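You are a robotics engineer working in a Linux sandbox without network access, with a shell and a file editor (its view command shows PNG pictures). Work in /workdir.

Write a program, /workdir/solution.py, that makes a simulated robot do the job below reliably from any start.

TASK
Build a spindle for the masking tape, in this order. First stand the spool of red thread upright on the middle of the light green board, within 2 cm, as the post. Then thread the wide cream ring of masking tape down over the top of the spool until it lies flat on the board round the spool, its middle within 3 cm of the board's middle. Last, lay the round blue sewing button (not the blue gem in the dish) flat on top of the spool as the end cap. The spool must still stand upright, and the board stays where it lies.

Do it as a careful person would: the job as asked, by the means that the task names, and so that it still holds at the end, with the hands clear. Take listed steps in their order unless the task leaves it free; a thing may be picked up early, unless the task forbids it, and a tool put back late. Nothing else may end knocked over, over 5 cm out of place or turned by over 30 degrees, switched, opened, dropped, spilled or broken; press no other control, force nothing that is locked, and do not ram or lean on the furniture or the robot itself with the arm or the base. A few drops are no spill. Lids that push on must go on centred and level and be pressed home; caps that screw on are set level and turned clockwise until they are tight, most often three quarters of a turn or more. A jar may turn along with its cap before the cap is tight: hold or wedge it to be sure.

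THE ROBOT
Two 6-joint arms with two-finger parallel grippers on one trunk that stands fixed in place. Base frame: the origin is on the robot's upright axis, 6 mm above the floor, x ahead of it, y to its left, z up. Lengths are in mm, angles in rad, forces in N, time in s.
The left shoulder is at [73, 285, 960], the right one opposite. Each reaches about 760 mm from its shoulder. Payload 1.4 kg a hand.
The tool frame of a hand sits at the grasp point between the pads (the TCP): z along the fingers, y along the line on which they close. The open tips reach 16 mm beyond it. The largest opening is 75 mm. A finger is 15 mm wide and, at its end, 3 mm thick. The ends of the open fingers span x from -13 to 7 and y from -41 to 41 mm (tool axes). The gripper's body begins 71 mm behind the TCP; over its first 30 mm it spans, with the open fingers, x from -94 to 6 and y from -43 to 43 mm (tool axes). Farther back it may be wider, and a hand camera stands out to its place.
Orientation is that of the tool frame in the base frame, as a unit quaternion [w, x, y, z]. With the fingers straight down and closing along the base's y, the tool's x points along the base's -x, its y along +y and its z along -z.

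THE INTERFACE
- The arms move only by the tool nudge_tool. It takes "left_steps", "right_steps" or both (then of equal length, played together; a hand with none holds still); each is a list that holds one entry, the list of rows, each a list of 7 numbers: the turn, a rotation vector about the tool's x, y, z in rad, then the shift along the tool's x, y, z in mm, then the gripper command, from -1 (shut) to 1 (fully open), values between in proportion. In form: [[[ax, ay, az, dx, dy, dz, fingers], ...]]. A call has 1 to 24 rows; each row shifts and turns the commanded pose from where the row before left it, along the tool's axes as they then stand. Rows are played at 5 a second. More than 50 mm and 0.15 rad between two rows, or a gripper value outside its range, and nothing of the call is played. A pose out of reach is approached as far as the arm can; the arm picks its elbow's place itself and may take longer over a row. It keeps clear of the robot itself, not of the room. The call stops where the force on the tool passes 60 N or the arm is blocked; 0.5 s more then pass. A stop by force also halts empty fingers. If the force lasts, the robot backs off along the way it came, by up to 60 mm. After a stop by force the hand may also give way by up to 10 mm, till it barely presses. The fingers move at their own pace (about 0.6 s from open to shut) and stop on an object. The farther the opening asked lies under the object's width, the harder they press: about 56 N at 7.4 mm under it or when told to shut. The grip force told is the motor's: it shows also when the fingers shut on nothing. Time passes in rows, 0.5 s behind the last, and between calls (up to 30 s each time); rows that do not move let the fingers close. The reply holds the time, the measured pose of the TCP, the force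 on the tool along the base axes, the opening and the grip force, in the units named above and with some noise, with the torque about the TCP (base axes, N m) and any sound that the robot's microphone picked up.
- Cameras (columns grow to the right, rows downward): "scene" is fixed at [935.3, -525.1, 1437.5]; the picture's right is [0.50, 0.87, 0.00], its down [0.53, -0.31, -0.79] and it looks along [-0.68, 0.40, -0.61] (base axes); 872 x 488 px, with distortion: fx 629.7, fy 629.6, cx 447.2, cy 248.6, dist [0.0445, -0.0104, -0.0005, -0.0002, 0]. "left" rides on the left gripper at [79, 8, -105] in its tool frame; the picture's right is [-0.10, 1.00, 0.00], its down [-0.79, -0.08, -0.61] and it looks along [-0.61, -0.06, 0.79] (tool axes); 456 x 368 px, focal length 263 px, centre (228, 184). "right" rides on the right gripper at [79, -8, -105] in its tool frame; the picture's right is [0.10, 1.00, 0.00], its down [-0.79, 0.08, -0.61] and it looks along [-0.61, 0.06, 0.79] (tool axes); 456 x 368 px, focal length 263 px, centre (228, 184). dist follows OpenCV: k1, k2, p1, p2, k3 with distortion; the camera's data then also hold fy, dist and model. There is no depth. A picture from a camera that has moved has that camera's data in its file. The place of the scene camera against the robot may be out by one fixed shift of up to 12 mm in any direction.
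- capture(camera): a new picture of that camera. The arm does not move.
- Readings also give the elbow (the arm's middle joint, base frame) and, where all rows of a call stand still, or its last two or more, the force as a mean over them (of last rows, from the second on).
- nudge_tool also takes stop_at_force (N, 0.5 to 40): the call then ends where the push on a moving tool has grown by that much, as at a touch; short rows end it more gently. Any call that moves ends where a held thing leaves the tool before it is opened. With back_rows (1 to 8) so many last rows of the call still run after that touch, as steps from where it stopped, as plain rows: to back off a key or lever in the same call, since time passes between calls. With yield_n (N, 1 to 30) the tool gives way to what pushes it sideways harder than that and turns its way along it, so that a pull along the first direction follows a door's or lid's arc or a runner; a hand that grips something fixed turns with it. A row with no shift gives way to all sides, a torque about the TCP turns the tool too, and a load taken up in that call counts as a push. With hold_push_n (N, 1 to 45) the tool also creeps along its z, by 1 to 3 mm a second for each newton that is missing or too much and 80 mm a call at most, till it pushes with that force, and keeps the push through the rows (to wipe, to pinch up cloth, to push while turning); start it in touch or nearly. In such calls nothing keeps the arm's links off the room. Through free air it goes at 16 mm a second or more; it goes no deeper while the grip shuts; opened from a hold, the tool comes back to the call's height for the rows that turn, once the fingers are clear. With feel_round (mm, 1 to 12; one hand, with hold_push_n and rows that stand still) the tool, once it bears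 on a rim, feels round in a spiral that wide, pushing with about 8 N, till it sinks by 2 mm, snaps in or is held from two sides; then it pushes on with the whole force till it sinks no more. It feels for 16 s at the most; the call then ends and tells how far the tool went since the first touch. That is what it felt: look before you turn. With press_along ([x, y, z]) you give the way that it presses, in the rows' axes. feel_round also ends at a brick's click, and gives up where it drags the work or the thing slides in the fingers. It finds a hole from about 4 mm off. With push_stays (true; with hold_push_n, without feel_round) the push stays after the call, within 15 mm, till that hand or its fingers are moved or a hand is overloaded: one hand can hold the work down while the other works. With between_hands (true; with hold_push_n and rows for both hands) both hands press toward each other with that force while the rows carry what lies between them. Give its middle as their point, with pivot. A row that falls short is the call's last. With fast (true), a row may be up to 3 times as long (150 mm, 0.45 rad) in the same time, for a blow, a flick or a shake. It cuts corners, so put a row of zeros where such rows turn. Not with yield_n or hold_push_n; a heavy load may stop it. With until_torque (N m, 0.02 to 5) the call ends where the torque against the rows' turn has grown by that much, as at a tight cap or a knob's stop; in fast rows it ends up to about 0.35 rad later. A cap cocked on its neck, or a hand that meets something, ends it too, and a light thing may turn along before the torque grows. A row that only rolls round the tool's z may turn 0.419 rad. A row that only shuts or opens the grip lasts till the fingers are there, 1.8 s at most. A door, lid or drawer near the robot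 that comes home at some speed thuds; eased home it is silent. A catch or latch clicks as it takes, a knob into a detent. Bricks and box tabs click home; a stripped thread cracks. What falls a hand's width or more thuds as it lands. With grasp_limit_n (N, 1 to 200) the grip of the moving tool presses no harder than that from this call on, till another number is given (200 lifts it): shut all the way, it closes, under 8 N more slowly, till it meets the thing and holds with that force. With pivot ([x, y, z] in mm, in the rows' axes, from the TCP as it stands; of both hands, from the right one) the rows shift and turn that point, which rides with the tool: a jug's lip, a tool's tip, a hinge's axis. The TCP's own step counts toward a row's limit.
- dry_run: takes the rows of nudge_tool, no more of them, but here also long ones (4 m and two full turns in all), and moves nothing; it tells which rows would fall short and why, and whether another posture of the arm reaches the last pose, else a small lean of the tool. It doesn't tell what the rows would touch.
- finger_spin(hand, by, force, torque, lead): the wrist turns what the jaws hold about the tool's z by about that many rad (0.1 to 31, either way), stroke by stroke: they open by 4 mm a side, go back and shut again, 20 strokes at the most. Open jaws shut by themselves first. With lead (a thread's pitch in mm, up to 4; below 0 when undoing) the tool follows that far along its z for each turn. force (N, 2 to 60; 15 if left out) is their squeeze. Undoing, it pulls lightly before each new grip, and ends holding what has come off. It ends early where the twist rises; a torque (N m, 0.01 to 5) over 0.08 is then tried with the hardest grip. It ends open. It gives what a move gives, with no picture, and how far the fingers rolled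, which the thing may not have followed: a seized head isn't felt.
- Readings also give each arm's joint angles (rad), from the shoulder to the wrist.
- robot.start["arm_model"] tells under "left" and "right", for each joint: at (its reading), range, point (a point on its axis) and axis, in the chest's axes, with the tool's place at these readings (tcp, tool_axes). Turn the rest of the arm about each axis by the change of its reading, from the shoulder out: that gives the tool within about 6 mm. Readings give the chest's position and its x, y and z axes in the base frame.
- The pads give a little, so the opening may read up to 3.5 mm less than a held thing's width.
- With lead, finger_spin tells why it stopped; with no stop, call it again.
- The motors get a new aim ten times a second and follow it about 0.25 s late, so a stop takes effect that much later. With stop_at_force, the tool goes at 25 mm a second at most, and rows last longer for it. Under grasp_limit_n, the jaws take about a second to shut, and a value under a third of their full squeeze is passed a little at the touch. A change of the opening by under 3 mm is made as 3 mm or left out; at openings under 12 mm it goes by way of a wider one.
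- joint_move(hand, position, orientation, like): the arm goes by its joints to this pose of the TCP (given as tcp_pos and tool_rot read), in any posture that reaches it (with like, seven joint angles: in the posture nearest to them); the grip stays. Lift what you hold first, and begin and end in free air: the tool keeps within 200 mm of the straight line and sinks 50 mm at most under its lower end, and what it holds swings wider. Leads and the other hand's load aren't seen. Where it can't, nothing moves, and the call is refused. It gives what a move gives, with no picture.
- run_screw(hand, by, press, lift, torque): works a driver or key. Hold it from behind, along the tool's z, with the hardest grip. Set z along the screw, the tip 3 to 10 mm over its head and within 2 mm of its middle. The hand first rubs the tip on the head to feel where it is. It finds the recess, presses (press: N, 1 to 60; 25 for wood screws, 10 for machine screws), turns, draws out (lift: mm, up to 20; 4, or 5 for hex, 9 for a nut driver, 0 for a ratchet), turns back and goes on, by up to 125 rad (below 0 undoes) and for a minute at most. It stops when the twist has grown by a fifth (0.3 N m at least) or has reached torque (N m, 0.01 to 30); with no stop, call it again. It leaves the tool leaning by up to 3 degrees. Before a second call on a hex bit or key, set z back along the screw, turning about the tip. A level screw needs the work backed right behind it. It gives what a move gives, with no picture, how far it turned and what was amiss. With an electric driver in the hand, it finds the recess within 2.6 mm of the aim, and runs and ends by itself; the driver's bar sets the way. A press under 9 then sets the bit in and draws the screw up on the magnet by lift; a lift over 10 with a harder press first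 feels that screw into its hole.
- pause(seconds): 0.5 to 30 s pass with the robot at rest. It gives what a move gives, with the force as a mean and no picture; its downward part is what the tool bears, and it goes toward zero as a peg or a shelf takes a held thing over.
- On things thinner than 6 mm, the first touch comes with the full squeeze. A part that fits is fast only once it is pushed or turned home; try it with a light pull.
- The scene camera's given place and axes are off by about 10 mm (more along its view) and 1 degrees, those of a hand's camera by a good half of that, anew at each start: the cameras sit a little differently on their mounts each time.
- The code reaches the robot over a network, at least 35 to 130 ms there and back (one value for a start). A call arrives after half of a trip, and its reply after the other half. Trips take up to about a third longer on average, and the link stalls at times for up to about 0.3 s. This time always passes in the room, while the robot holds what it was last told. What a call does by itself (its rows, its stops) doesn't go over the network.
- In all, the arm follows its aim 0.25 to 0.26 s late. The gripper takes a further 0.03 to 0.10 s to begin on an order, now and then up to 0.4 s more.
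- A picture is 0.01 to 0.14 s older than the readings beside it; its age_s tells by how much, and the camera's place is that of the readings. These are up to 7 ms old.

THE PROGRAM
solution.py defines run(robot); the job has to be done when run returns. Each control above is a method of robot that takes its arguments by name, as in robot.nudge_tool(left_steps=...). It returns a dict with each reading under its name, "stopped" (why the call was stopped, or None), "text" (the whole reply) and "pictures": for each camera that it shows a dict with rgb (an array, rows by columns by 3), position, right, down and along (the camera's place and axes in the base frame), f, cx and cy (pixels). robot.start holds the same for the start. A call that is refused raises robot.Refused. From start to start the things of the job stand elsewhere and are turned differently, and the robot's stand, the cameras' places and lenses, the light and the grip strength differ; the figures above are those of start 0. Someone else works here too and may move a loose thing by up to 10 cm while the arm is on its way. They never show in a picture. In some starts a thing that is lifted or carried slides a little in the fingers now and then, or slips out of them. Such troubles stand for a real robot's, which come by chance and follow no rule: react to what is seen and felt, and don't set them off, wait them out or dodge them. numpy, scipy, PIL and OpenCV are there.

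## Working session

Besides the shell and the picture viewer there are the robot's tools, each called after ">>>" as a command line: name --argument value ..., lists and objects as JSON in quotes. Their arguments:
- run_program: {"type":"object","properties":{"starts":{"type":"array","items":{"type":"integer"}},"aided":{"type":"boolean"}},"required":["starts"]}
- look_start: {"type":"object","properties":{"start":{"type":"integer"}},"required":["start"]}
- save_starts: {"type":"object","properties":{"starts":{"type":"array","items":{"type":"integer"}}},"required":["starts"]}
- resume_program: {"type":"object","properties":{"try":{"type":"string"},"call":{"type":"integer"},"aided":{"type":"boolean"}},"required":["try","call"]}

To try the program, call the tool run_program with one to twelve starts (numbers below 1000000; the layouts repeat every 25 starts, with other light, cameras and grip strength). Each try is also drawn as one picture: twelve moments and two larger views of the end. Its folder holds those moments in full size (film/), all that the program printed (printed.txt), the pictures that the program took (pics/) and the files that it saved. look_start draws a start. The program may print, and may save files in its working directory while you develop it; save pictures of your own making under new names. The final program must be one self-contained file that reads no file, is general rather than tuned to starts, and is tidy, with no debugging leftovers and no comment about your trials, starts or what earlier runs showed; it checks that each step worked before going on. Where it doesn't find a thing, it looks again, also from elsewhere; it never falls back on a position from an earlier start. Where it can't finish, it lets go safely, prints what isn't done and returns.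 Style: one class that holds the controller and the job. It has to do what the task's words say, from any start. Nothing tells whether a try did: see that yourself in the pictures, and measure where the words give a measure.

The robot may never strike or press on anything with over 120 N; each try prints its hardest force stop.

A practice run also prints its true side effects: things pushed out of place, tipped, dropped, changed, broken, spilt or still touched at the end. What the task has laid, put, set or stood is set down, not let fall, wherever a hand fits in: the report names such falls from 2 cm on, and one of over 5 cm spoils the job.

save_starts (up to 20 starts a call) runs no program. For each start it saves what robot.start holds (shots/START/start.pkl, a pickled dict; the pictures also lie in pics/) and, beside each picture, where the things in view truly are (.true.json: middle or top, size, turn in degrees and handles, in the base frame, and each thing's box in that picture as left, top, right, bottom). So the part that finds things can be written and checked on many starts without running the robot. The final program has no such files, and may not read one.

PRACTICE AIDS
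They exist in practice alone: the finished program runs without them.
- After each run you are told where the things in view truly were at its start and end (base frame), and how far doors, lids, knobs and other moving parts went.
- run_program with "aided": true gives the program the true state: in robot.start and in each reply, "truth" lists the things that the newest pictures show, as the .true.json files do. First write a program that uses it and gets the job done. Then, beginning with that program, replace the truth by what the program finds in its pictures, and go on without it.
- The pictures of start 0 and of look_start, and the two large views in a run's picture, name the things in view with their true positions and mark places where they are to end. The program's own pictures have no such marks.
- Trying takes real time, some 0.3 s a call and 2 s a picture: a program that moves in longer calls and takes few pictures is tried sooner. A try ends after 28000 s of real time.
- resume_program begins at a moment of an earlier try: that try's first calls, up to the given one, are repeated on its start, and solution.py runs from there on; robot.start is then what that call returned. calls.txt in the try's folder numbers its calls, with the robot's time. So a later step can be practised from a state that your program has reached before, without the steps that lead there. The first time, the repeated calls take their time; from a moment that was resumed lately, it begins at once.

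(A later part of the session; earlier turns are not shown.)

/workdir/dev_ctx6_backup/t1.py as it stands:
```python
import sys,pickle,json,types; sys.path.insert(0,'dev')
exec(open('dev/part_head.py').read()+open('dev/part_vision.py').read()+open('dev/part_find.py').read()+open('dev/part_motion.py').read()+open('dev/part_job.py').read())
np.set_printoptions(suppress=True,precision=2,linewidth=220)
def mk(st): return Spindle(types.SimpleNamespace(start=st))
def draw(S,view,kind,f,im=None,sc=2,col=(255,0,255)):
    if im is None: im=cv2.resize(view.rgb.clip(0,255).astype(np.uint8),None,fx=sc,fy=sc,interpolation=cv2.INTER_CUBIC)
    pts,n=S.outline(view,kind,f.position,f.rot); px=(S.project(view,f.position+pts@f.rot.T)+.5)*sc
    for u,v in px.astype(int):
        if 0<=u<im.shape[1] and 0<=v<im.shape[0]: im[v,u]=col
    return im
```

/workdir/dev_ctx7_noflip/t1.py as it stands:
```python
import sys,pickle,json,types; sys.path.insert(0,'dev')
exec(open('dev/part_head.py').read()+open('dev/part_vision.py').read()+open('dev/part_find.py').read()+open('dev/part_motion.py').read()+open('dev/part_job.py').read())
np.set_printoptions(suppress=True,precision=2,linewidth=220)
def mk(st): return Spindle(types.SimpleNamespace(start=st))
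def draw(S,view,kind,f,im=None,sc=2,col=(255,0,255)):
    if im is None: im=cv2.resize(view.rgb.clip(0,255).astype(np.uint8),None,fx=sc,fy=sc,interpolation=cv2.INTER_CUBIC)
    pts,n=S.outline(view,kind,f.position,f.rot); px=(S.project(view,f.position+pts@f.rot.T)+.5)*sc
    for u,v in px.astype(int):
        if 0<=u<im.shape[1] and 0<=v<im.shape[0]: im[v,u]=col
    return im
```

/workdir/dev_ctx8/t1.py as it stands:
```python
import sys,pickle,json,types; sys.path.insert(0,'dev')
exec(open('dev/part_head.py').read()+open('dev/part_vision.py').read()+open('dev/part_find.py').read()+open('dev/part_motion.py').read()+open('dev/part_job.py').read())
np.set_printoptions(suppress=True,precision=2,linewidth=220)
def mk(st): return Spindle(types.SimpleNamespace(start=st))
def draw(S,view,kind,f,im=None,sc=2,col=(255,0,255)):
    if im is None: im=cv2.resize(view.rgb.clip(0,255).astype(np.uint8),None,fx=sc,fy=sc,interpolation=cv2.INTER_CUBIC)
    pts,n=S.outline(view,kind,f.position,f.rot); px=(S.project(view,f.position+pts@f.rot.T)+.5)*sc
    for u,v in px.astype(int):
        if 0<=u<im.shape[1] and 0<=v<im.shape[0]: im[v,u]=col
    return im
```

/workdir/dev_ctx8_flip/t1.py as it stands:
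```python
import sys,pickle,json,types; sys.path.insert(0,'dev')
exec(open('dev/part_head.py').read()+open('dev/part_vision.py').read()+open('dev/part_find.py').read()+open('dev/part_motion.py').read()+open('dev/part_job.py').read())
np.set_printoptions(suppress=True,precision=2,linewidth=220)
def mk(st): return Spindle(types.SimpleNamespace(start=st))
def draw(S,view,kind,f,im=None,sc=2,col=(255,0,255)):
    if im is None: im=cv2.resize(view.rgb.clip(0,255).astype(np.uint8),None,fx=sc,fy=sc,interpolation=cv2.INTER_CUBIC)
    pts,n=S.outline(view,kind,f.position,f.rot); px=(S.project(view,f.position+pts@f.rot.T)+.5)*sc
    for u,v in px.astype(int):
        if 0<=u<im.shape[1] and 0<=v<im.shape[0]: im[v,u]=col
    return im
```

>>> run_program --starts '[15,19,22,40,44,47,65,69,72]' --aided true

```text
start 15: the program ran to its end; ended at 169 s after 126 calls; force stops 0; side effects: none; picture: runs/042_start15/film.png
truly, at the start (base frame, mm): thread spool middle [733.0, -43.0, 809.0], turned -144.0 degrees; small green backdrop board middle [546.0, 107.0, 790.0], turned -92.0 degrees; masking tape middle [592.0, -224.0, 800.0], turned -35.0 degrees; button middle [534.0, 332.0, 790.0], turned 42.0 degrees
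truly, at the end (base frame, mm): thread spool middle [548.0, 108.0, 813.0], turned -125.0 degrees; small green backdrop board middle [546.0, 107.0, 790.0], turned -92.0 degrees; masking tape middle [545.0, 114.0, 804.0], turned 1.0 degrees; button middle [548.0, 107.0, 837.0], turned 20.0 degrees
truly, parts that move: kitchen scale tare button slides from 0 (shut) to 2 (open) mm: -0 at the start, -0 to -0 on the way, -0 at the end; rubber roll turns from 0 (shut) to 360 (open) degrees: 0 at the start, 0 to 0 on the way, 0 at the end
Trying again: the button is not where it was
The spindle is built.
calls 126 real 185

start 19: the program ran to its end; ended at 546 s after 398 calls; force stops 0; side effects: none; picture: runs/042_start19/film.png
truly, at the start (base frame, mm): thread spool middle [782.0, -225.0, 806.0], turned 136.0 degrees; small green backdrop board middle [592.0, -40.0, 787.0], turned -88.0 degrees; masking tape middle [571.0, -366.0, 797.0], turned 156.0 degrees; button middle [639.0, 195.0, 787.0], turned 96.0 degrees
truly, at the end (base frame, mm): thread spool middle [603.0, -39.0, 810.0], turned 159.0 degrees; small green backdrop board middle [597.0, -43.0, 787.0], turned -88.0 degrees; masking tape middle [605.0, -32.0, 801.0], turned -163.0 degrees; button middle [608.0, -41.0, 834.0], turned 169.0 degrees
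truly, parts that move: rubber roll turns from 0 (shut) to 360 (open) degrees: 0 at the start, 0 to 0 on the way, 0 at the end; kitchen scale tare button slides from 0 (shut) to 2 (open) mm: -0 at the start, -0 to -0 on the way, -0 at the end
Trying again: the button is not where it was
The spindle is built.
calls 398 real 567

start 22: the program ran to its end; ended at 240 s after 179 calls; force stops 0; side effects: none; picture: runs/042_start22/film.png
truly, at the start (base frame, mm): thread spool middle [752.0, -120.0, 807.0], turned -161.0 degrees; small green backdrop board middle [612.0, 109.0, 788.0], turned -179.0 degrees; masking tape middle [660.0, -372.0, 798.0], turned -21.0 degrees; button middle [714.0, 218.0, 787.0], turned 166.0 degrees
truly, at the end (base frame, mm): thread spool middle [611.0, 109.0, 811.0], turned -136.0 degrees; small green backdrop board middle [612.0, 109.0, 788.0], turned -179.0 degrees; masking tape middle [609.0, 119.0, 802.0], turned 36.0 degrees; button middle [612.0, 109.0, 834.0], turned 160.0 degrees
truly, parts that move: kitchen scale tare button slides from 0 (shut) to 2 (open) mm: -0 at the start, -0 to -0 on the way, -0 at the end; rubber roll turns from 0 (shut) to 360 (open) degrees: 0 at the start, 0 to 0 on the way, 0 at the end
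Trying again: the tape slipped out of the fingers
Trying again: the tape slipped out of the fingers
The spindle is built.
calls 179 real 259

start 40: the program ran to its end; ended at 183 s after 139 calls; force stops 0; side effects: none; picture: runs/042_start40/film.png
truly, at the start (base frame, mm): thread spool middle [733.0, -43.0, 809.0], turned -144.0 degrees; small green backdrop board middle [546.0, 107.0, 790.0], turned -92.0 degrees; masking tape middle [592.0, -224.0, 800.0], turned -35.0 degrees; button middle [534.0, 332.0, 790.0], turned 42.0 degrees
truly, at the end (base frame, mm): thread spool middle [538.0, 100.0, 813.0], turned -126.0 degrees; small green backdrop board middle [546.0, 107.0, 790.0], turned -92.0 degrees; masking tape middle [536.0, 106.0, 804.0], turned -1.0 degrees; button middle [539.0, 99.0, 837.0], turned 17.0 degrees
truly, parts that move: kitchen scale tare button slides from 0 (shut) to 2 (open) mm: -0 at the start, -0 to -0 on the way, -0 at the end
The spindle is built.
calls 139 real 195

start 44: the program ran to its end; ended at 87 s after 47 calls; force stops 0; side effects: none; picture: runs/042_start44/film.png
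truly, at the start (base frame, mm): thread spool middle [782.0, -225.0, 806.0], turned 136.0 degrees; small green backdrop board middle [592.0, -40.0, 787.0], turned -88.0 degrees; masking tape middle [571.0, -366.0, 797.0], turned 156.0 degrees; button middle [639.0, 195.0, 787.0], turned 96.0 degrees
truly, at the end (base frame, mm): thread spool middle [782.0, -225.0, 806.0], turned 136.0 degrees; small green backdrop board middle [592.0, -40.0, 787.0], turned -88.0 degrees; masking tape middle [571.0, -366.0, 797.0], turned 156.0 degrees; button middle [639.0, 195.0, 787.0], turned 96.0 degrees
Not placed: spool, tape, button (the spool is out of reach).
calls 47 real 93

start 47: the program ran to its end; ended at 232 s after 168 calls; force stops 0; side effects: none; picture: runs/042_start47/film.png
truly, at the start (base frame, mm): thread spool middle [752.0, -120.0, 807.0], turned -161.0 degrees; small green backdrop board middle [612.0, 109.0, 788.0], turned -179.0 degrees; masking tape middle [660.0, -372.0, 798.0], turned -21.0 degrees; button middle [714.0, 218.0, 787.0], turned 166.0 degrees
truly, at the end (base frame, mm): thread spool middle [602.0, 103.0, 811.0], turned -140.0 degrees; small green backdrop board middle [611.0, 106.0, 788.0], turned 180.0 degrees; masking tape middle [604.0, 110.0, 802.0], turned 22.0 degrees; button middle [604.0, 101.0, 834.0], turned 161.0 degrees
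truly, parts that move: kitchen scale tare button slides from 0 (shut) to 2 (open) mm: -0 at the start, -0 to -0 on the way, -0 at the end; rubber roll turns from 0 (shut) to 360 (open) degrees: 0 at the start, 0 to 0 on the way, 0 at the end
Trying again: the spool is not where it was
The spindle is built.
calls 168 real 245

start 65: the program ran to its end; ended at 174 s after 136 calls; force stops 0; side effects: none; picture: runs/042_start65/film.png
truly, at the start (base frame, mm): thread spool middle [733.0, -43.0, 809.0], turned -144.0 degrees; small green backdrop board middle [546.0, 107.0, 790.0], turned -92.0 degrees; masking tape middle [592.0, -224.0, 800.0], turned -35.0 degrees; button middle [534.0, 332.0, 790.0], turned 42.0 degrees
truly, at the end (base frame, mm): thread spool middle [541.0, 103.0, 813.0], turned -129.0 degrees; small green backdrop board middle [546.0, 107.0, 790.0], turned -92.0 degrees; masking tape middle [539.0, 109.0, 804.0], turned 1.0 degrees; button middle [543.0, 103.0, 837.0], turned 15.0 degrees
truly, parts that move: phone power key slides from 0 (shut) to 0 (open) mm: -0 at the start, -0 to -0 on the way, -0 at the end; rubber roll turns from 0 (shut) to 360 (open) degrees: 0 at the start, 0 to 0 on the way, 0 at the end; kitchen scale tare button slides from 0 (shut) to 2 (open) mm: -0 at the start, -0 to -0 on the way, -0 at the end
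The spindle is built.
calls 136 real 188

start 69: the program ran to its end; ended at 281 s after 211 calls; force stops 0; side effects: none; picture: runs/042_start69/film.png
truly, at the start (base frame, mm): thread spool middle [782.0, -225.0, 806.0], turned 136.0 degrees; small green backdrop board middle [592.0, -40.0, 787.0], turned -88.0 degrees; masking tape middle [571.0, -366.0, 797.0], turned 156.0 degrees; button middle [639.0, 195.0, 787.0], turned 96.0 degrees
truly, at the end (base frame, mm): thread spool middle [580.0, -41.0, 810.0], turned 158.0 degrees; small green backdrop board middle [592.0, -40.0, 787.0], turned -88.0 degrees; masking tape middle [587.0, -38.0, 801.0], turned -178.0 degrees; button middle [583.0, -41.0, 834.0], turned 72.0 degrees
truly, parts that move: rubber roll turns from 0 (shut) to 360 (open) degrees: 0 at the start, 0 to 0 on the way, 0 at the end; kitchen scale tare button slides from 0 (shut) to 2 (open) mm: -0 at the start, -0 to -0 on the way, -0 at the end
Trying again: the tape is not where it was
Trying again: the spool is not where it was
The spindle is built.
calls 211 real 314

start 72: the program ran to its end; ended at 335 s after 213 calls; force stops 0; side effects: none; picture: runs/042_start72/film.png
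truly, at the start (base frame, mm): thread spool middle [752.0, -120.0, 807.0], turned -161.0 degrees; small green backdrop board middle [612.0, 109.0, 788.0], turned -179.0 degrees; masking tape middle [660.0, -372.0, 798.0], turned -21.0 degrees; button middle [714.0, 218.0, 787.0], turned 166.0 degrees
truly, at the end (base frame, mm): thread spool middle [604.0, 105.0, 811.0], turned -140.0 degrees; small green backdrop board middle [612.0, 107.0, 788.0], turned -179.0 degrees; masking tape middle [607.0, 112.0, 802.0], turned 23.0 degrees; button middle [784.0, 265.0, 787.0], turned 172.0 degrees
truly, parts that move: rubber roll turns from 0 (shut) to 360 (open) degrees: 0 at the start, 0 to 0 on the way, 0 at the end; kitchen scale tare button slides from 0 (shut) to 2 (open) mm: -0 at the start, -0 to -0 on the way, -0 at the end
Trying again: the spool is not where it was
Trying again: the button is not where it was
Not placed: button (the button is out of reach).
calls 213 real 353
```

```bash
cd /workdir && cut -c1-220 runs/042_start44/trace.txt | head -120
```

```text
#0 t0 take_stock()
  #0 t0 free_hands()
  #0 t0 survey()
    #1 look -> view1 spool[190.0 -185.0 -0.5] t0 tape[-21.0 -326.0 -0.5] t0 button[47.0 235.0 0.3] t0
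    #1 fit board -> <[575.5 -40.8 803.4] tilt 1.0 s0.98/0.98> 
    #1 sight(view1, tape) -> <[559.3 -362.9 803.7] tilt 0.0 s0.90/0.87> 
    #1 sight(view1, spool) -> <[767.3 -222.1 803.4] tilt 0.0 s0.83/0.83> 
    #1 sight(view1, button) -> <[619.9 198.0 803.4] tilt 0.0 s1.00/1.00> 
#1 t0 work_on(spool)
  #1 plan(spool, [767.3 -222.1 803.4], [575.5 -40.8 807.4]) -> (right, 1.05, 0) 
  #1 t0 calibrate(right)
    #1 t0 survey()
      #2 look -> view2 spool[765.5 -225.8 802.9] t0 tape[554.5 -366.8 802.9] t0 button[622.5 194.2 803.7] t0
      #2 fit board -> <[575.2 -40.6 803.2] tilt 1.0 s0.98/0.98> 
    #4 travel(left, [300.1 300.0 974.1], R(p2.9), pace=40) -> None calls 1 err [-0.441 1.084 1.308]
    #5 travel(right, [430.1 -104.6 1002.0], R(p23.7), pace=40) -> None calls 1 err [-0.289 0.749 -1.893]
    #6 look -> view6 spool[765.5 -225.8 802.9] t0 tape[554.5 -366.8 802.9] t0 button[622.5 194.2 803.7] t0
    #6 fit board -> <[585.0 -31.1 765.3] tilt 2.8 s0.99/0.96> 
    #6 solve_errors -> [-0.0, -0.3, -0.2, -1.9, 1.8, 2.2, -0.1, -0.0, -0.0, -21.3, 4.1, 20.7, 10.6, -3.5, -8.4] misfit 8.1 n 1 tips 1 
    #7 travel(right, [512.8 -117.0 960.5], R(p20.0), pace=40) -> None calls 1 err [0.1 -0.8 5.0]
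    #8 look -> view8 spool[765.5 -225.8 802.9] t0 tape[554.5 -366.8 802.9] t0 button[622.5 194.2 803.7] t0
    #8 fit board -> <[581.1 -40.5 804.5] tilt 0.9 s0.99/0.75> 
    #8 solve_errors -> [0.1, -0.2, -0.3, -2.2, 2.3, 2.4, -0.0, -0.1, -0.0, -28.1, 5.1, 20.2, 10.3, -3.5, -8.5] misfit 5.5 n 2 tips 2 
    #9 travel(right, [408.0 -35.2 953.1], R(p34.3), pace=40) -> None calls 1 err [1.403 2.789 1.034]
    #10 look -> view10 spool[765.5 -225.8 802.9] t0 tape[554.5 -366.8 802.9] t0 button[622.5 194.2 803.7] t0
    #10 fit board -> <[576.2 -40.1 805.7] tilt 0.6 s0.85/0.85> 
    #10 solve_errors -> [-0.1, -0.2, -0.2, -2.1, 2.2, 1.8, -0.0, -0.0, 0.0, -27.9, 6.4, 20.7, 10.6, -3.4, -8.3] misfit 4.9 n 3 tips 3 
    #11 travel(right, [447.6 -95.8 910.6], R(p40.9), pace=40) -> None calls 1 err [-1.387 -0.631 -0.276]
    #12 look -> view12 spool[765.5 -225.8 802.9] t0 tape[554.5 -366.8 802.9] t0 button[622.5 194.2 803.7] t0
    #12 fit board -> <[579.0 -40.7 803.9] tilt 0.4 s0.99/0.99> 
    #12 solve_errors -> [0.0, -0.1, -0.0, -2.5, 2.2, 2.0, -0.0, 0.0, 0.0, -28.8, 4.9, 21.7, 10.7, -3.4, -8.2] misfit 4.0 n 4 tips 4 
    #13 travel(right, [516.4 -61.2 914.3], R(p22.0), pace=40) -> None calls 1 err [1.7 0.8 3.2]
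    #14 look -> view14 spool[765.5 -225.8 802.9] t0 tape[554.5 -366.8 802.9] t0 button[622.5 194.2 803.7] t0
    #14 fit board -> <[575.7 -39.6 804.8] tilt 0.5 s1.00/0.72> 
    #14 solve_errors -> [-0.0, -0.1, -0.1, -2.6, 2.1, 1.9, -0.0, 0.0, 0.0, -29.9, 4.8, 21.5, 10.8, -3.4, -8.1] misfit 3.4 n 5 tips 5 
  #14 t18 inspect(right, ())
#14 t18 work_on(spool)
  #14 plan(spool, [767.3 -222.1 803.4], [575.5 -40.8 807.4]) -> None 
  #14 plan(spool, [767.3 -222.1 803.4], [534.8 -157.4 807.4]) -> None 
  #14 plan(spool, [767.3 -222.1 803.4], [624.8 -154.0 807.4]) -> None 
  #14 plan(spool, [767.3 -222.1 803.4], [526.1 72.4 807.4]) -> None 
  #14 plan(spool, [767.3 -222.1 803.4], [616.1 75.8 807.4]) -> None 
  #14 t18 calibrate(right)
  #14 t18 calibrate(left)
    #14 t18 survey()
      #15 look -> view15 spool[765.5 -225.8 802.9] t0 tape[554.5 -366.8 802.9] t0 button[622.5 194.2 803.7] t0
      #15 fit board -> <[582.4 -45.3 808.2] tilt 0.4 s0.96/0.96> 
      #15 sight(view15, spool) -> None 
    #17 travel(right, [269.9 -295.2 995.6], R(p2.9), pace=40) -> None calls 1 err [0.005 0.954 1.153]
    #18 travel(left, [428.4 47.2 990.0], R(p27.7), pace=40) -> None calls 1 err [-0.802 -2.686 0.243]
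    #19 look -> view19 spool[765.5 -225.8 802.9] t0 tape[554.5 -366.8 802.9] t0 button[622.5 194.2 803.7] t0
    #19 fit board -> <[555.3 -41.2 823.5] tilt 2.1 s0.91/0.79> 
    #19 solve_errors -> [0.0, -0.1, 0.0, 1.9, 1.7, 0.2, -0.0, 0.0, 0.0, -11.8, -2.6, 14.5, -6.7, -2.8, 10.8] misfit 7.2 n 1 tips 1 
    #20 travel(left, [461.8 -39.0 948.9], R(p26.0), pace=40) -> None calls 1 err [-0.782 -0.104 0.458]
    #21 look -> view21 spool[765.5 -225.8 802.9] t0 tape[554.5 -366.8 802.9] t0 button[622.5 194.2 803.7] t0
    #21 fit board -> <[574.9 -41.5 804.8] tilt 0.3 s1.00/0.93> 
    #21 solve_errors -> [-0.0, -0.0, 0.0, 2.0, 1.7, 0.2, 0.0, -0.0, 0.0, -11.8, -3.6, 14.7, -6.5, -2.8, 10.9] misfit 3.9 n 2 tips 2 
    #22 travel(left, [478.5 107.0 940.8], R(p38.3), pace=40) -> None calls 1 err [-1.615 0.982 -1.582]
    #23 look -> view23 spool[765.5 -225.8 802.9] t0 tape[554.5 -366.8 802.9] t0 button[622.5 194.2 803.7] t0
    #23 fit board -> <[578.1 -39.5 800.1] tilt 0.2 s0.99/0.82> 
    #23 solve_errors -> [-0.1, 0.0, 0.1, 1.9, 1.6, 0.2, 0.1, 0.0, 0.0, -12.4, -4.5, 17.0, -6.2, -2.9, 11.0] misfit 3.0 n 3 tips 3 
    #24 travel(left, [450.1 32.8 900.4], R(p44.9), pace=40) -> None calls 1 err [1.3 0.7 3.1]
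    #25 look -> view25 spool[765.5 -225.8 802.9] t0 tape[554.5 -366.8 802.9] t0 button[622.5 194.2 803.7] t0
    #25 fit board -> <[576.4 -41.8 804.6] tilt 0.3 s0.99/0.88> 
    #25 solve_errors -> [-0.1, 0.0, 0.2, 1.8, 1.6, 0.2, 0.1, 0.1, 0.1, -11.8, -3.9, 17.6, -6.3, -2.9, 11.0] misfit 2.4 n 4 tips 3 
    #26 travel(left, [513.9 -9.4 909.3], R(p26.0), pace=40) -> None calls 1 err [-0.458 1.422 -1.187]
    #27 look -> view27 spool[765.5 -225.8 802.9] t0 tape[554.5 -366.8 802.9] t0 button[622.5 194.2 803.7] t0
    #27 fit board -> <[575.0 -42.1 804.1] tilt 0.1 s1.00/0.47> 
    #27 solve_errors -> [-0.1, 0.1, 0.2, 1.8, 1.5, 0.1, 0.1, 0.1, 0.1, -11.9, -4.0, 17.9, -6.2, -2.8, 11.0] misfit 2.0 n 5 tips 4 
#27 t40 search(spool)
  #28 look -> view28 spool[765.5 -225.8 802.9] t0 tape[554.5 -366.8 802.9] t0 button[622.5 194.2 803.7] t0
  #28 sight(view28, spool) -> None 
  #29 move(left, [512.6 -7.0 913.4], R(p26.0), pace=15) -> None calls 1 err [2.100 -1.566 -1.923]
  #30 travel(left, [288.2 296.0 992.0], R(p2.9), pace=40) -> None calls 1 err [-1.992 0.887 1.169]
  #31 look -> view31 spool[765.5 -225.8 802.9] t0 tape[554.5 -366.8 802.9] t0 button[622.5 194.2 803.7] t0
  #31 sight(view31, spool) -> None 
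  #32 travel(right, [179.1 -483.2 995.6], R(p2.9), pace=40) -> None calls 1 err [-0.995 1.219 -1.924]
  #33 travel(left, [197.4 484.0 992.0], R(p2.9), pace=40) -> None calls 1 err [0.593 1.527 1.451]
  #34 look -> view34 spool[765.5 -225.8 802.9] t0 tape[554.5 -366.8 802.9] t0 button[622.5 194.2 803.7] t0
  #34 sight(view34, spool) -> None 
  #34 t52 calibrate(right)
  #35 travel(left, [288.2 296.0 992.0], R(p2.9), pace=40) -> None calls 1 err [0.227 0.101 -1.700]
  #36 travel(right, [489.9 -74.6 957.1], R(p20.0), pace=40) -> None calls 1 err [-3.8 3.0 -1.6]
  #37 look -> view37 spool[765.5 -225.8 802.9] t0 tape[554.5 -366.8 802.9] t0 button[622.5 194.2 803.7] t0
  #37 sight(view37, spool) -> <[776.9 -227.0 801.2] tilt 0.0 s0.85/0.85> 
#37 t60 work_on(spool)
  #37 plan(spool, [776.9 -227.0 801.2], [575.5 -40.8 807.4]) -> None 
  #37 plan(spool, [776.9 -227.0 801.2], [534.8 -157.4 807.4]) -> None 
  #37 plan(spool, [776.9 -227.0 801.2], [624.8 -154.0 807.4]) -> None 
  #37 plan(spool, [776.9 -227.0 801.2], [526.1 72.4 807.4]) -> None 
  #37 plan(spool, [776.9 -227.0 801.2], [616.1 75.8 807.4]) -> None 
  #37 t60 calibrate(right)
  #37 t60 calibrate(left)
#37 t60 search(spool)
  #38 look -> view38 spool[765.5 -225.8 802.9] t0 tape[554.5 -366.8 802.9] t0 button[622.5 194.2 803.7] t0
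  #38 sight(view38, spool) -> None 
  #39 travel(right, [269.9 -295.2 995.6], R(p2.9), pace=40) -> None calls 1 err [-0.098 -2.565 0.664]
  #40 look -> view40 spool[765.5 -225.8 802.9] t0 tape[554.5 -366.8 802.9] t0 button[622.5 194.2 803.7] t0
  #40 sight(view40, spool) -> None 
  #41 travel(right, [179.1 -483.2 995.6], R(p2.9), pace=40) -> None calls 1 err [-0.536 1.747 0.262]
  #42 travel(left, [197.4 484.0 992.0], R(p2.9), pace=40) -> None calls 1 err [1.438 2.832 1.382]
  #43 look -> view43 spool[765.5 -225.8 802.9] t0 tape[554.5 -366.8 802.9] t0 button[622.5 194.2 803.7] t0
  #43 sight(view43, spool) -> None 
  #43 t72 calibrate(right)
  #44 travel(left, [288.2 296.0 992.0], R(p2.9), pace=40) -> None calls 1 err [-2.194 -1.749 0.076]
  #45 travel(right, [489.9 -74.6 957.1], R(p20.0), pace=40) -> None calls 1 err [-3.1 1.0 -2.7]
  #46 look -> view46 spool[765.5 -225.8 802.9] t0 tape[554.5 -366.8 802.9] t0 button[622.5 194.2 803.7] t0
  #46 sight(view46, spool) -> <[773.9 -228.9 801.0] tilt 0.0 s0.85/0.85> 
#46 t80 work_on(spool)
  #46 plan(spool, [773.9 -228.9 801.0], [575.5 -40.8 807.4]) -> None 
  #46 plan(spool, [773.9 -228.9 801.0], [534.8 -157.4 807.4]) -> None 
  #46 plan(spool, [773.9 -228.9 801.0], [624.8 -154.0 807.4]) -> None 
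  #46 plan(spool, [773.9 -228.9 801.0], [526.1 72.4 807.4]) -> None 
  #46 plan(spool, [773.9 -228.9 801.0], [616.1 75.8 807.4]) -> None 
  XX #46 work_on RuntimeError('the spool is out of reach')
#46 t80 free_hands()
#47 travel(right, [269.9 -295.2 995.6], R(p2.9), pace=40) -> None calls 1 err [-0.554 -1.206 0.282]
```

```bash
cd /workdir && grep -a -n -E "^\s*#[0-9]+ t[0-9]+|XX|!!|plan|lower|grip" runs/042_start19/trace.txt | cut -c1-220 | head -120; cat dev/a4.py; cat dev/a3.py
```

```text
1:#0 t0 take_stock()
2:  #0 t0 free_hands()
3:  #0 t0 survey()
9:#1 t0 work_on(spool)
10:  #1 plan(spool, [791.9 -234.0 790.4], [600.6 -50.2 794.5]) -> (right, 1.15, 0) 
11:  #1 t0 calibrate(right)
12:    #1 t0 survey()
36:  #14 t18 inspect(right, ())
37:#14 t18 work_on(spool)
38:  #14 plan(spool, [791.9 -234.0 790.4], [600.6 -50.2 794.5]) -> (right, 1.15, 0) 
39:  #14 t18 pick(right, spool, 1.15, 0)
60:    #31 grip(right, 22.00) -> 27.00 
65:  #33 t42 stand_spool(right)
79:    #50 lower(right, 846.37) -> None calls 6 at [591.4 -53.2 846.1] F [-2.3, -0.3, -0.4] lag [-0.002 0.000 -0.004 0.002 -0.001 -0.001]
81:  #52 t66 inspect(right, (spool))
88:#55 t70 work_on(tape)
89:  #55 plan(tape, [579.2 -376.5 794.4], [601.3 -49.4 794.4]) -> (right, 0.66, -1.00) 
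90:  #55 t70 pick(right, tape, 0.66, -1.00)
103:    #64 grip(right, 35.00) -> 16.50 
108:  #66 t86 thread_tape(right)
135:    #81 lower(right, 819.79) -> None calls 4 at [576.1 -4.0 821.1] F [0.7, -0.5, -1.3] lag [-0.001 -0.006 0.002 -0.012 0.003 0.001]
137:  #83 t110 inspect(right, (spool, tape))
145:#86 t112 work_on(button)
146:  #86 plan(button, [650.2 180.7 790.5], [601.0 -49.6 837.5]) -> (left, 0.80, 0) 
147:  #86 t112 calibrate(left)
148:    #86 t112 survey()
172:  #99 t133 inspect(left, (spool, tape))
179:#101 t134 work_on(button)
180:  #101 plan(button, [650.2 180.7 790.5], [601.6 -50.5 837.7]) -> (left, 0.73, 0) 
181:  #101 t134 pick(left, button, 0.73, 0)
193:    #112 lower(left, 807.31, patience=5, strain=0.40) -> None calls 4 at [636.2 190.4 806.0] F [-2.0, 0.9, 3.1] lag [0.000 0.013 -0.004 -0.007 0.003 0.001]
199:    #119 lower(left, 805.73, patience=5, strain=0.40) -> None calls 4 at [640.5 187.9 805.3] F [-4.7, 1.1, 2.1] lag [0.002 0.012 0.000 -0.004 0.000 -0.000]
202:    #121 grip(left, 18.00) -> 20.80 
207:  #123 t162 lay_button(left)
253:  #144 t185 inspect(left, (spool, tape, button))
274:#150 t192 search(button)
275:  #150 t192 inspect(right, (button))
306:  #164 t218 calibrate(right)
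330:  #179 t238 calibrate(left)
354:#194 t260 work_on(tape)
355:  #194 plan(tape, [599.7 -42.0 795.5], [575.2 -378.5 790.1]) -> (right, 0.66, -1.00) 
357:  #195 t265 pick(right, tape, 0.66, -1.00)
370:    #204 grip(right, 35.00) -> 16.70 
375:  #206 t281 put_aside(right, [575.2 -378.5 790.1])
387:    #218 lower(right, 811.59) -> None calls 4 at [579.8 -333.3 811.0] F [2.7, -0.2, 0.4] lag [-0.001 -0.001 -0.003 0.001 -0.000 0.000]
389:#220 t301 search(button)
390:  #220 t301 inspect(right, (button))
404:#225 t307 work_on(button)
405:  #225 plan(button, [621.8 -50.1 794.1], [641.6 185.9 789.0]) -> (left, 0.80, 0) 
406:#225 t307 work_on(spool)
407:  #225 plan(spool, [600.6 -50.3 794.8], [789.9 -230.4 801.6]) -> None 
408:  #225 plan(spool, [600.6 -50.3 794.8], [559.8 -166.8 794.5]) -> (right, 0.63, 0) 
409:  #225 t307 pick(right, spool, 0.63, 0)
422:    #234 grip(right, 22.00) -> 25.90 
427:  #236 t325 put_aside(right, [559.8 -166.8 794.5])
439:    #246 lower(right, 824.38) -> None calls 4 at [569.1 -163.4 827.1] F [-3.3, -0.6, -0.5] lag [-0.002 0.005 -0.009 0.002 0.000 0.000]
441:#248 t340 work_on(button)
442:  #248 plan(button, [621.8 -50.1 794.1], [641.6 185.9 789.0]) -> (left, 0.77, 0) 
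445:  #250 t346 pick(left, button, 0.77, 0)
457:    #262 lower(left, 811.25, patience=5, strain=0.40) -> None calls 5 at [624.2 -54.1 812.6] F [4.2, -3.2, 0.2] lag [0.002 0.004 0.003 0.015 -0.000 0.001]
460:    XX #263 pick InterruptedError('the button is not where it was')
461:#263 t363 take_stock()
462:  #263 t363 free_hands()
464:  #265 t367 inspect(left, (button))
471:  #267 t368 survey()
474:#268 t368 work_on(button)
475:  #268 plan(button, [621.3 -50.2 794.5], [641.6 185.9 789.0]) -> (left, 0.77, 0) 
476:  #268 t368 pick(left, button, 0.77, 0)
488:    #280 lower(left, 810.80, patience=5, strain=0.40) -> None calls 5 at [622.5 -48.0 811.0] F [-7.6, 4.2, 0.8] lag [0.000 0.002 0.004 0.013 -0.000 -0.000]
494:    #286 lower(left, 810.33, patience=5, strain=0.40) -> None calls 4 at [622.4 -51.0 811.7] F [-9.9, 5.9, 0.3] lag [-0.001 0.007 -0.004 0.015 -0.001 -0.002]
497:    #288 grip(left, 18.00) -> 20.80 
502:  #290 t395 put_aside(left, [641.6 185.9 789.0])
514:    #298 lower(left, 807.65) -> None calls 4 at [640.7 185.8 804.8] F [-5.7, 0.7, 0.6] lag [0.002 -0.002 -0.003 0.002 0.002 0.001]
516:#300 t409 work_on(spool)
517:  #300 plan(spool, [559.8 -166.8 794.5], [600.6 -50.2 794.5]) -> (right, 0.63, 0) 
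520:  #302 t415 pick(right, spool, 0.63, 0)
533:    #311 grip(right, 22.00) -> 25.90 
538:  #313 t432 stand_spool(right)
552:    #321 lower(right, 826.22) -> None calls 4 at [609.5 -45.0 827.7] F [-2.2, -0.5, -0.3] lag [-0.003 0.003 -0.004 0.003 0.000 0.000]
554:  #323 t445 inspect(right, (spool))
561:#326 t447 work_on(tape)
562:  #326 plan(tape, [575.2 -378.5 790.1], [607.2 -45.1 794.4]) -> (right, 0.70, -1.00) 
563:  #326 t447 pick(right, tape, 0.70, -1.00)
576:    #335 grip(right, 35.00) -> 18.40 
581:  #337 t464 thread_tape(right)
608:    #354 lower(right, 820.59) -> None calls 4 at [582.4 -1.4 824.2] F [1.0, 0.5, -0.4] lag [0.002 -0.005 0.003 -0.020 0.002 -0.002]
610:  #356 t490 inspect(right, (spool, tape))
618:#359 t492 work_on(button)
619:  #359 plan(button, [641.6 185.9 789.0], [607.3 -45.1 837.5]) -> (left, 0.77, 0) 
621:  #360 t498 pick(left, button, 0.77, 0)
633:    #373 lower(left, 805.96, patience=5, strain=0.40) -> None calls 6 at [640.8 185.7 804.5] F [0.5, -0.1, 2.6] lag [0.003 0.007 0.005 -0.005 0.001 -0.000]
636:    #375 grip(left, 18.00) -> 20.50 
641:  #377 t520 lay_button(left)
674:  #395 t540 inspect(left, (spool, tape, button))
682:#397 t541 free_hands()
exec(open('/workdir/dev/t1.py').read())
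L={15:((733,-43),(546,107,-92),(592,-224),(534,332),788),19:((782,-225),(592,-40,-88),(571,-366),(639,195),785),22:((752,-120),(612,109,-179),(660,-372),(714,218),786),
6:((722,-231),(597,115,-105),(601,-281),(618,353),783),9:((653,-268),(567,23,-107),(517,-294),(674,244),782),8:((618,-230),(514,-8,94),(542,-402),(403,117),774),4:((705,-81),(450,51,125),(529,-316),(384,384),771)}
def setup(n):
    sp,b,t,bu,z=L[n]; S=mk(pickle.load(open('shots/0/start.pkl','rb'))); S.table=z
    T=lambda p,r=0:SimpleNamespace(position=np.array([p[0],p[1],z],float),rot=turn(UP*np.radians(r)))
    S.things={'board':T(b,b[2]),'spool':T(sp),'tape':T(t),'button':T(bu)}; return S
if __name__=='__main__':
  for n in L:
    S=setup(n)
    for k in STEPS:
        for _ in range(2):
            plan,spare=S.route(k); place=S.things[k].position
            if plan:
                rot=S.stance(plan[0],k,place,*plan[1:])[1]; tw=np.degrees(np.arctan2(-rot[0,1],rot[1,1])-S.bearing(plan[0],place))
            print(n,k,plan and (plan[0].name,round(np.degrees(plan[1])),plan[2],'twist %.0f'%tw),spare)
            S.things[k].position=S.goal(k).copy() if spare is None else spare
            if spare is None: break
exec(open('/workdir/dev/t1.py').read())
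S=mk(pickle.load(open('shots/0/start.pkl','rb'))); arm=S.arms[0]
print(arm.points.round(0),arm.axes.round(2),arm.low.round(2),arm.high.round(2),arm.zero,sep='\n')
table=788
for p in range(52,68,2):
    pitch=np.radians(p); out=[]
    hold=S.hold('spool',pitch,1)
    for low in (0.39,0.3,0.2,0.1):
        arm.low[2]=low; best=0
        for r in range(560,780,2):
            place=np.r_[arm.points[0][:2]+[r,0],table]; rot=S.attitude(arm,place,pitch); pos=place-rot@hold
            if S.reaches(arm,pos,rot) and S.reaches(arm,pos+20*UP,rot): best=r; q=S.inverse(arm,pos,rot,EASY_POSTURE)[0]
        out.append(best)
    print(p,out,'cam clearance %.0f'%((pos+rot@CAMERA)[2]-12-table),'tcp h %.0f'%(pos[2]-table),q.round(2))
```

```bash
cd /workdir && python dev/a3.py; sed -n 18,62p runs/042_start19/trace.txt | cut -c1-200; cat dev/part_find.py
```

```text
[[  60. -300.  919.]
 [  73. -315.  960.]
 [  82. -326. 1224.]
 [ 246. -518. 1213.]
 [ 272. -548. 1139.]
 [ 246. -519. 1104.]]
[[ 0.    0.    1.  ]
 [ 0.76  0.65  0.  ]
 [ 0.76  0.65  0.  ]
 [ 0.76  0.65  0.  ]
 [-0.65  0.76 -0.01]
 [-0.   -0.01 -1.  ]]
[-2.54 -1.5   0.39 -1.5   0.07 -2.02]
[2.98 2.02 3.01 1.5  3.07 2.02]
[-0.86  0.05  1.8   1.28  1.58 -0.86]
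52 [694, 696, 698, 698] cam clearance 23 tcp h 31 [0.   1.37 0.48 0.38 1.57 0.  ]
54 [700, 702, 706, 706] cam clearance 18 tcp h 31 [0.   1.41 0.44 0.36 1.57 0.  ]
56 [706, 710, 712, 712] cam clearance 13 tcp h 31 [0.   1.4  0.47 0.29 1.57 0.  ]
58 [714, 716, 720, 720] cam clearance 11 tcp h 34 [0.   1.43 0.43 0.28 1.57 0.  ]
60 [722, 724, 726, 728] cam clearance 10 tcp h 37 [0.   1.47 0.35 0.27 1.57 0.  ]
62 [726, 730, 732, 734] cam clearance 8 tcp h 41 [0.   1.47 0.37 0.22 1.57 0.  ]
64 [734, 738, 738, 740] cam clearance 7 tcp h 44 [0.   1.47 0.37 0.18 1.57 0.  ]
66 [738, 742, 744, 746] cam clearance 5 tcp h 47 [0.   1.49 0.36 0.14 1.57 0.  ]
    #6 fit board -> <[572.7 -35.3 770.6] tilt 3.5 s1.00/0.88> 
    #6 solve_errors -> [-0.1, -0.2, -0.1, -2.5, 2.6, 2.2, -0.0, -0.0, -0.0, -4.8, -3.8, 6.0, -2.8, -2.6, 0.4] misfit 2.2 n 1 tips 1 
    #7 travel(right, [532.2 -128.4 944.1], R(p22.0), pace=40) -> None calls 1 err [-0.619 0.141 -0.488]
    #8 look -> view8 spool[790.6 -235.2 790.0] t0 tape[579.6 -376.2 790.0] t0 button[647.6 184.8 790.8] t0
    #8 fit board -> <[601.8 -52.4 790.8] tilt 0.3 s1.00/0.70> 
    #8 solve_errors -> [-0.1, -0.2, -0.2, -2.5, 2.6, 2.2, -0.1, -0.0, -0.0, -5.9, -3.0, 5.3, -2.8, -2.6, 0.4] misfit 1.5 n 2 tips 2 
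    #9 travel(right, [428.4 -38.9 934.3], R(p36.3), pace=40) -> None calls 1 err [-0.120 0.843 0.493]
    #10 look -> view10 spool[790.6 -235.2 790.0] t0 tape[579.6 -376.2 790.0] t0 button[647.6 184.8 790.8] t0
    #10 fit board -> <[601.9 -49.4 791.5] tilt 0.1 s0.99/0.99> 
    #10 solve_errors -> [-0.2, -0.2, -0.1, -2.6, 2.5, 2.1, -0.1, -0.0, 0.0, -6.4, -3.2, 5.8, -2.8, -2.4, 0.4] misfit 1.0 n 3 tips 3 
    #11 travel(right, [467.7 -102.4 892.8], R(p42.9), pace=40) -> None calls 1 err [-0.392 -0.394 -0.072]
    #12 look -> view12 spool[790.6 -235.2 790.0] t0 tape[579.6 -376.2 790.0] t0 button[647.6 184.8 790.8] t0
    #12 fit board -> <[602.9 -51.5 790.4] tilt 0.2 s0.99/0.94> 
    #12 solve_errors -> [-0.0, -0.1, 0.0, -2.8, 2.5, 2.2, -0.0, 0.0, 0.0, -6.3, -4.1, 6.9, -2.8, -2.4, 0.4] misfit 1.0 n 4 tips 4 
    #13 travel(right, [541.0 -68.5 901.4], R(p22.0), pace=40) -> None calls 1 err [1.5 2.4 7.8]
    #14 look -> view14 spool[790.6 -235.2 790.0] t0 tape[579.6 -376.2 790.0] t0 button[647.6 184.8 790.8] t0
    #14 fit board -> <[596.4 -53.8 786.3] tilt 0.8 s1.00/0.55> 
    #14 solve_errors -> [0.0, -0.4, 0.3, -2.8, 2.5, 2.2, -0.3, 0.1, 0.1, -4.5, -3.2, 5.2, -2.8, -2.4, 0.4] misfit 1.9 n 5 tips 5 
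  #14 t18 inspect(right, ())
#14 t18 work_on(spool)
  #14 plan(spool, [791.9 -234.0 790.4], [600.6 -50.2 794.5]) -> (right, 1.15, 0) 
  #14 t18 pick(right, spool, 1.15, 0)
    #16 travel(right, [673.6 -244.6 886.3], R(p66.0), clearance=10, pace=30) -> None calls 1 err [-0.027 -0.304 1.026]
    #17 look -> view17 spool[790.6 -235.2 790.0] t0 tape[579.6 -376.2 790.0] t0 button[647.6 184.8 790.8] t0
    #17 sight(view17, spool, [791.9 -234.0 790.4], 140, False) -> <[782.6 -240.6 797.5] tilt 0.0 s0.95/0.95> 
    #18 travel(right, [727.9 -245.1 865.0], R(p66.0), clearance=10, pace=12) -> None calls 1 err [-0.069 -0.234 1.024]
    #19 look -> view19 spool[790.6 -235.2 790.0] t0 tape[579.6 -376.2 790.0] t0 button[647.6 184.8 790.8] t0
    #19 sight(view19, spool, [782.6 -240.6 797.5], 140, False) -> <[783.7 -241.6 797.3] tilt 0.0 s0.84/0.84> 
      #20 settle(right, [747.3 -244.6 862.6], R(p66.0), 4) -> None calls 0 err [-0.747 -0.310 -0.476]
    #20 move(right, [747.3 -244.6 862.6], R(p66.0), tolerance=4) -> None calls 1 err [-0.747 -0.310 -0.476]
      #21 settle(right, [774.6 -242.3 844.3], R(p66.0), 2.00) -> None calls 0 err [-1.001 1.055 0.069]
    #21 move(right, [774.6 -242.3 844.3], R(p66.0), tolerance=2.00) -> None calls 1 err [-1.001 1.055 0.069]
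    #22 look -> view22 spool[790.6 -235.2 790.0] t0 tape[579.6 -376.2 790.0] t0 button[647.6 184.8 790.8] t0
    #22 sight(view22, spool, [783.7 -241.6 797.3], 140, False) -> <[792.7 -237.7 797.9] tilt 0.0 s0.89/0.89> 
      #24 settle(right, [783.6 -238.5 845.0], R(p66.0), 2.00) -> None calls 1 err [0.506 -1.117 1.428]
    #24 move(right, [783.6 -238.5 845.0], R(p66.0), tolerance=2.00) -> None calls 2 err [0.506 -1.117 1.428]
    #25 look -> view25 spool[790.6 -235.2 790.0] t0 tape[579.6 -376.2 790.0] t0 button[647.6 184.8 790.8] t0
    #25 sight(view25, spool, [792.7 -237.7 797.9], 140, False) -> <[789.3 -232.7 802.0] tilt 0.0 s0.90/0.90> 
      #29 settle(right, [780.1 -233.3 849.0], R(p66.0), 2.00) -> None calls 3 err [-0.175 0.683 0.013]
    #29 move(right, [780.1 -233.3 849.0], R(p66.0), tolerance=2.00) -> None calls 4 err [-0.175 0.683 0.013]
    #30 look -> view30 spool[790.6 -235.2 790.0] t0 tape[579.6 -376.2 790.0] t0 button[647.6 184.8 790.8] t0
    #30 sight(view30, spool, [789.3 -232.7 802.0], 140, False) -> <[789.9 -230.4 801.6] tilt 0.0 s0.89/0.89> 
    #31 grip(right, 22.00) -> 27.00 
    #32 move(right, [780.5 -232.5 892.6], R(p66.0)) -> None calls 1 err [-1.2 2.8 -3.7]
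      #33 look -> view33 spool[791.6 -237.2 825.0] t1 tape[579.6 -376.2 790.0] t0 button[647.6 184.8 790.8] t0
    # ------------------------------------------------------------------ finding things

    def nearby(self, place):
        return any(np.linalg.norm(place - arm.points[0]) < FARTHEST for arm in self.arms)

    def find_board(self, view):
        """The board in a view that shows most of it.

        Its known size tells how far off it is. By that, a smaller green thing seems out of reach or under the table.
        """
        labels, count = ndimage.label(ndimage.binary_opening(view.like["board"] > 0.5))
        sizes = ndimage.sum(labels > 0, labels, range(1, count + 1))
        for label in np.argsort(-sizes)[:4]:
            if sizes[label] < 400:
                break
            patch = self.cast(view, np.argwhere(labels == label + 1)[:, ::-1], view.eye[2] - 500)
            middle, sides, angle = cv2.minAreaRect(patch[:, :2].astype(np.float32))
            scale = min(2 * BOARD_HALF / sorted(np.add(sides, 1), reverse=True))
            position = view.eye + scale * (np.r_[middle, patch[0, 2]] - view.eye) - HEIGHT["board"] * UP
            rot = turn(UP * np.radians(angle if sides[0] > sides[1] else angle + 90))
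            board = self.fit(view, "board", position, rot, np.array([50, 50, 50, 0.03, 0.03, 0.2]), span=16)
            if board and board.share > 0.72 and self.nearby(board.position) and board.position[2] > self.table - 60:
                return board
        return None

    def match_board(self, view):
        """The known board in a view that shows a part of it, from a camera whose pose is only roughly known."""
        board, step = self.things["board"], 5.0
        x, y = np.mgrid[-350:350:step, -350:350:step]
        places = board.position + np.dstack([x, y, 0 * x]) @ board.rot.T
        pixels = self.project(view, places)
        plan = self.sample(view.like["board"] - 0.3 * (1 - view.like["robot"]), pixels) * self.in_frame(view, pixels)
        match = ndimage.uniform_filter(plan, (2 * BOARD_HALF / step).astype(int), mode="constant")
        place = places.reshape(-1, 3)[np.argmax(match - np.hypot(x, y) / 5000)]
        seen = self.fit(view, "board", place, board.rot, np.repeat([40, 0.1], 3), span=48)
        return seen if seen and seen.score > 0.7 and seen.share > 0.3 else None

    def guesses(self, view, kind, height):
        """The likeliest places on a level for a round thing, by the patches of its colour."""
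        ring = kind == "tape"
        x, y = WORKSPACE
        pixels = self.project(view, np.dstack([x, y, np.full_like(x, height + HEIGHT[kind] / (1 if ring else 2))]))
        plan = self.sample(view.like[kind], pixels) * self.in_frame(view, pixels, 0)
        radius = (x[0, 1] - x[0, 0]) * np.hypot(*np.mgrid[-36:37, -36:37])
        inside = (radius < RADIUS[kind]) & (radius >= ring * HOLE_RADIUS)
        around = (abs(radius - RADIUS[kind] - 25) < 8) | (radius < ring * (HOLE_RADIUS - 4))
        match = cv2.filter2D(plan, -1, inside / inside.sum() - around / around.sum())
        match = cv2.GaussianBlur(match, (0, 0), 1.5)
        peaks = (match == ndimage.maximum_filter(match, 15)) & (match > 0.03)
        return [np.array([x[peaks][i], y[peaks][i], height]) for i in np.argsort(-match[peaks])[:5]]

    def solve_errors(self, arm, sightings, tips, board):
        """The arm's errors that best explain where its camera saw the board and the fingertips, and the misfit."""
        slack = np.diag(np.repeat([3.0, 0.008], 3) ** 2)      # what the model of the arm leaves unexplained
        weights = [np.linalg.cholesky(np.linalg.inv(seen.covariance + slack)).T for _, seen in sightings]

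        def misses(scaled):
            errors, rows = scaled * ERROR_SPREAD, [scaled]
            for (view, seen), weight in zip(sightings, weights):
                eye, rot = self.lens_pose(arm, view.joints, errors)
                change = rot @ view.rot.T
                rows.append(weight @ np.r_[eye + change @ (seen.position - view.eye) - board.position,
                                           turn_vector(change @ seen.rot @ board.rot.T)])
            mount = SimpleNamespace(eye=arm.lens + errors[12:15], rot=turn(errors[15:18]) @ arm.sight,
                                    focal=view.focal, centre=view.centre)
            if tips:
                pixels, points = (np.median(each, 0) for each in zip(*tips))
                rows.append((self.project(mount, points) - pixels).ravel() / 0.25)
            return np.concatenate(rows)

        result = least_squares(misses, arm.errors / ERROR_SPREAD, method="lm")
        return result.x * ERROR_SPREAD, 2 * result.cost / len(sightings)
```

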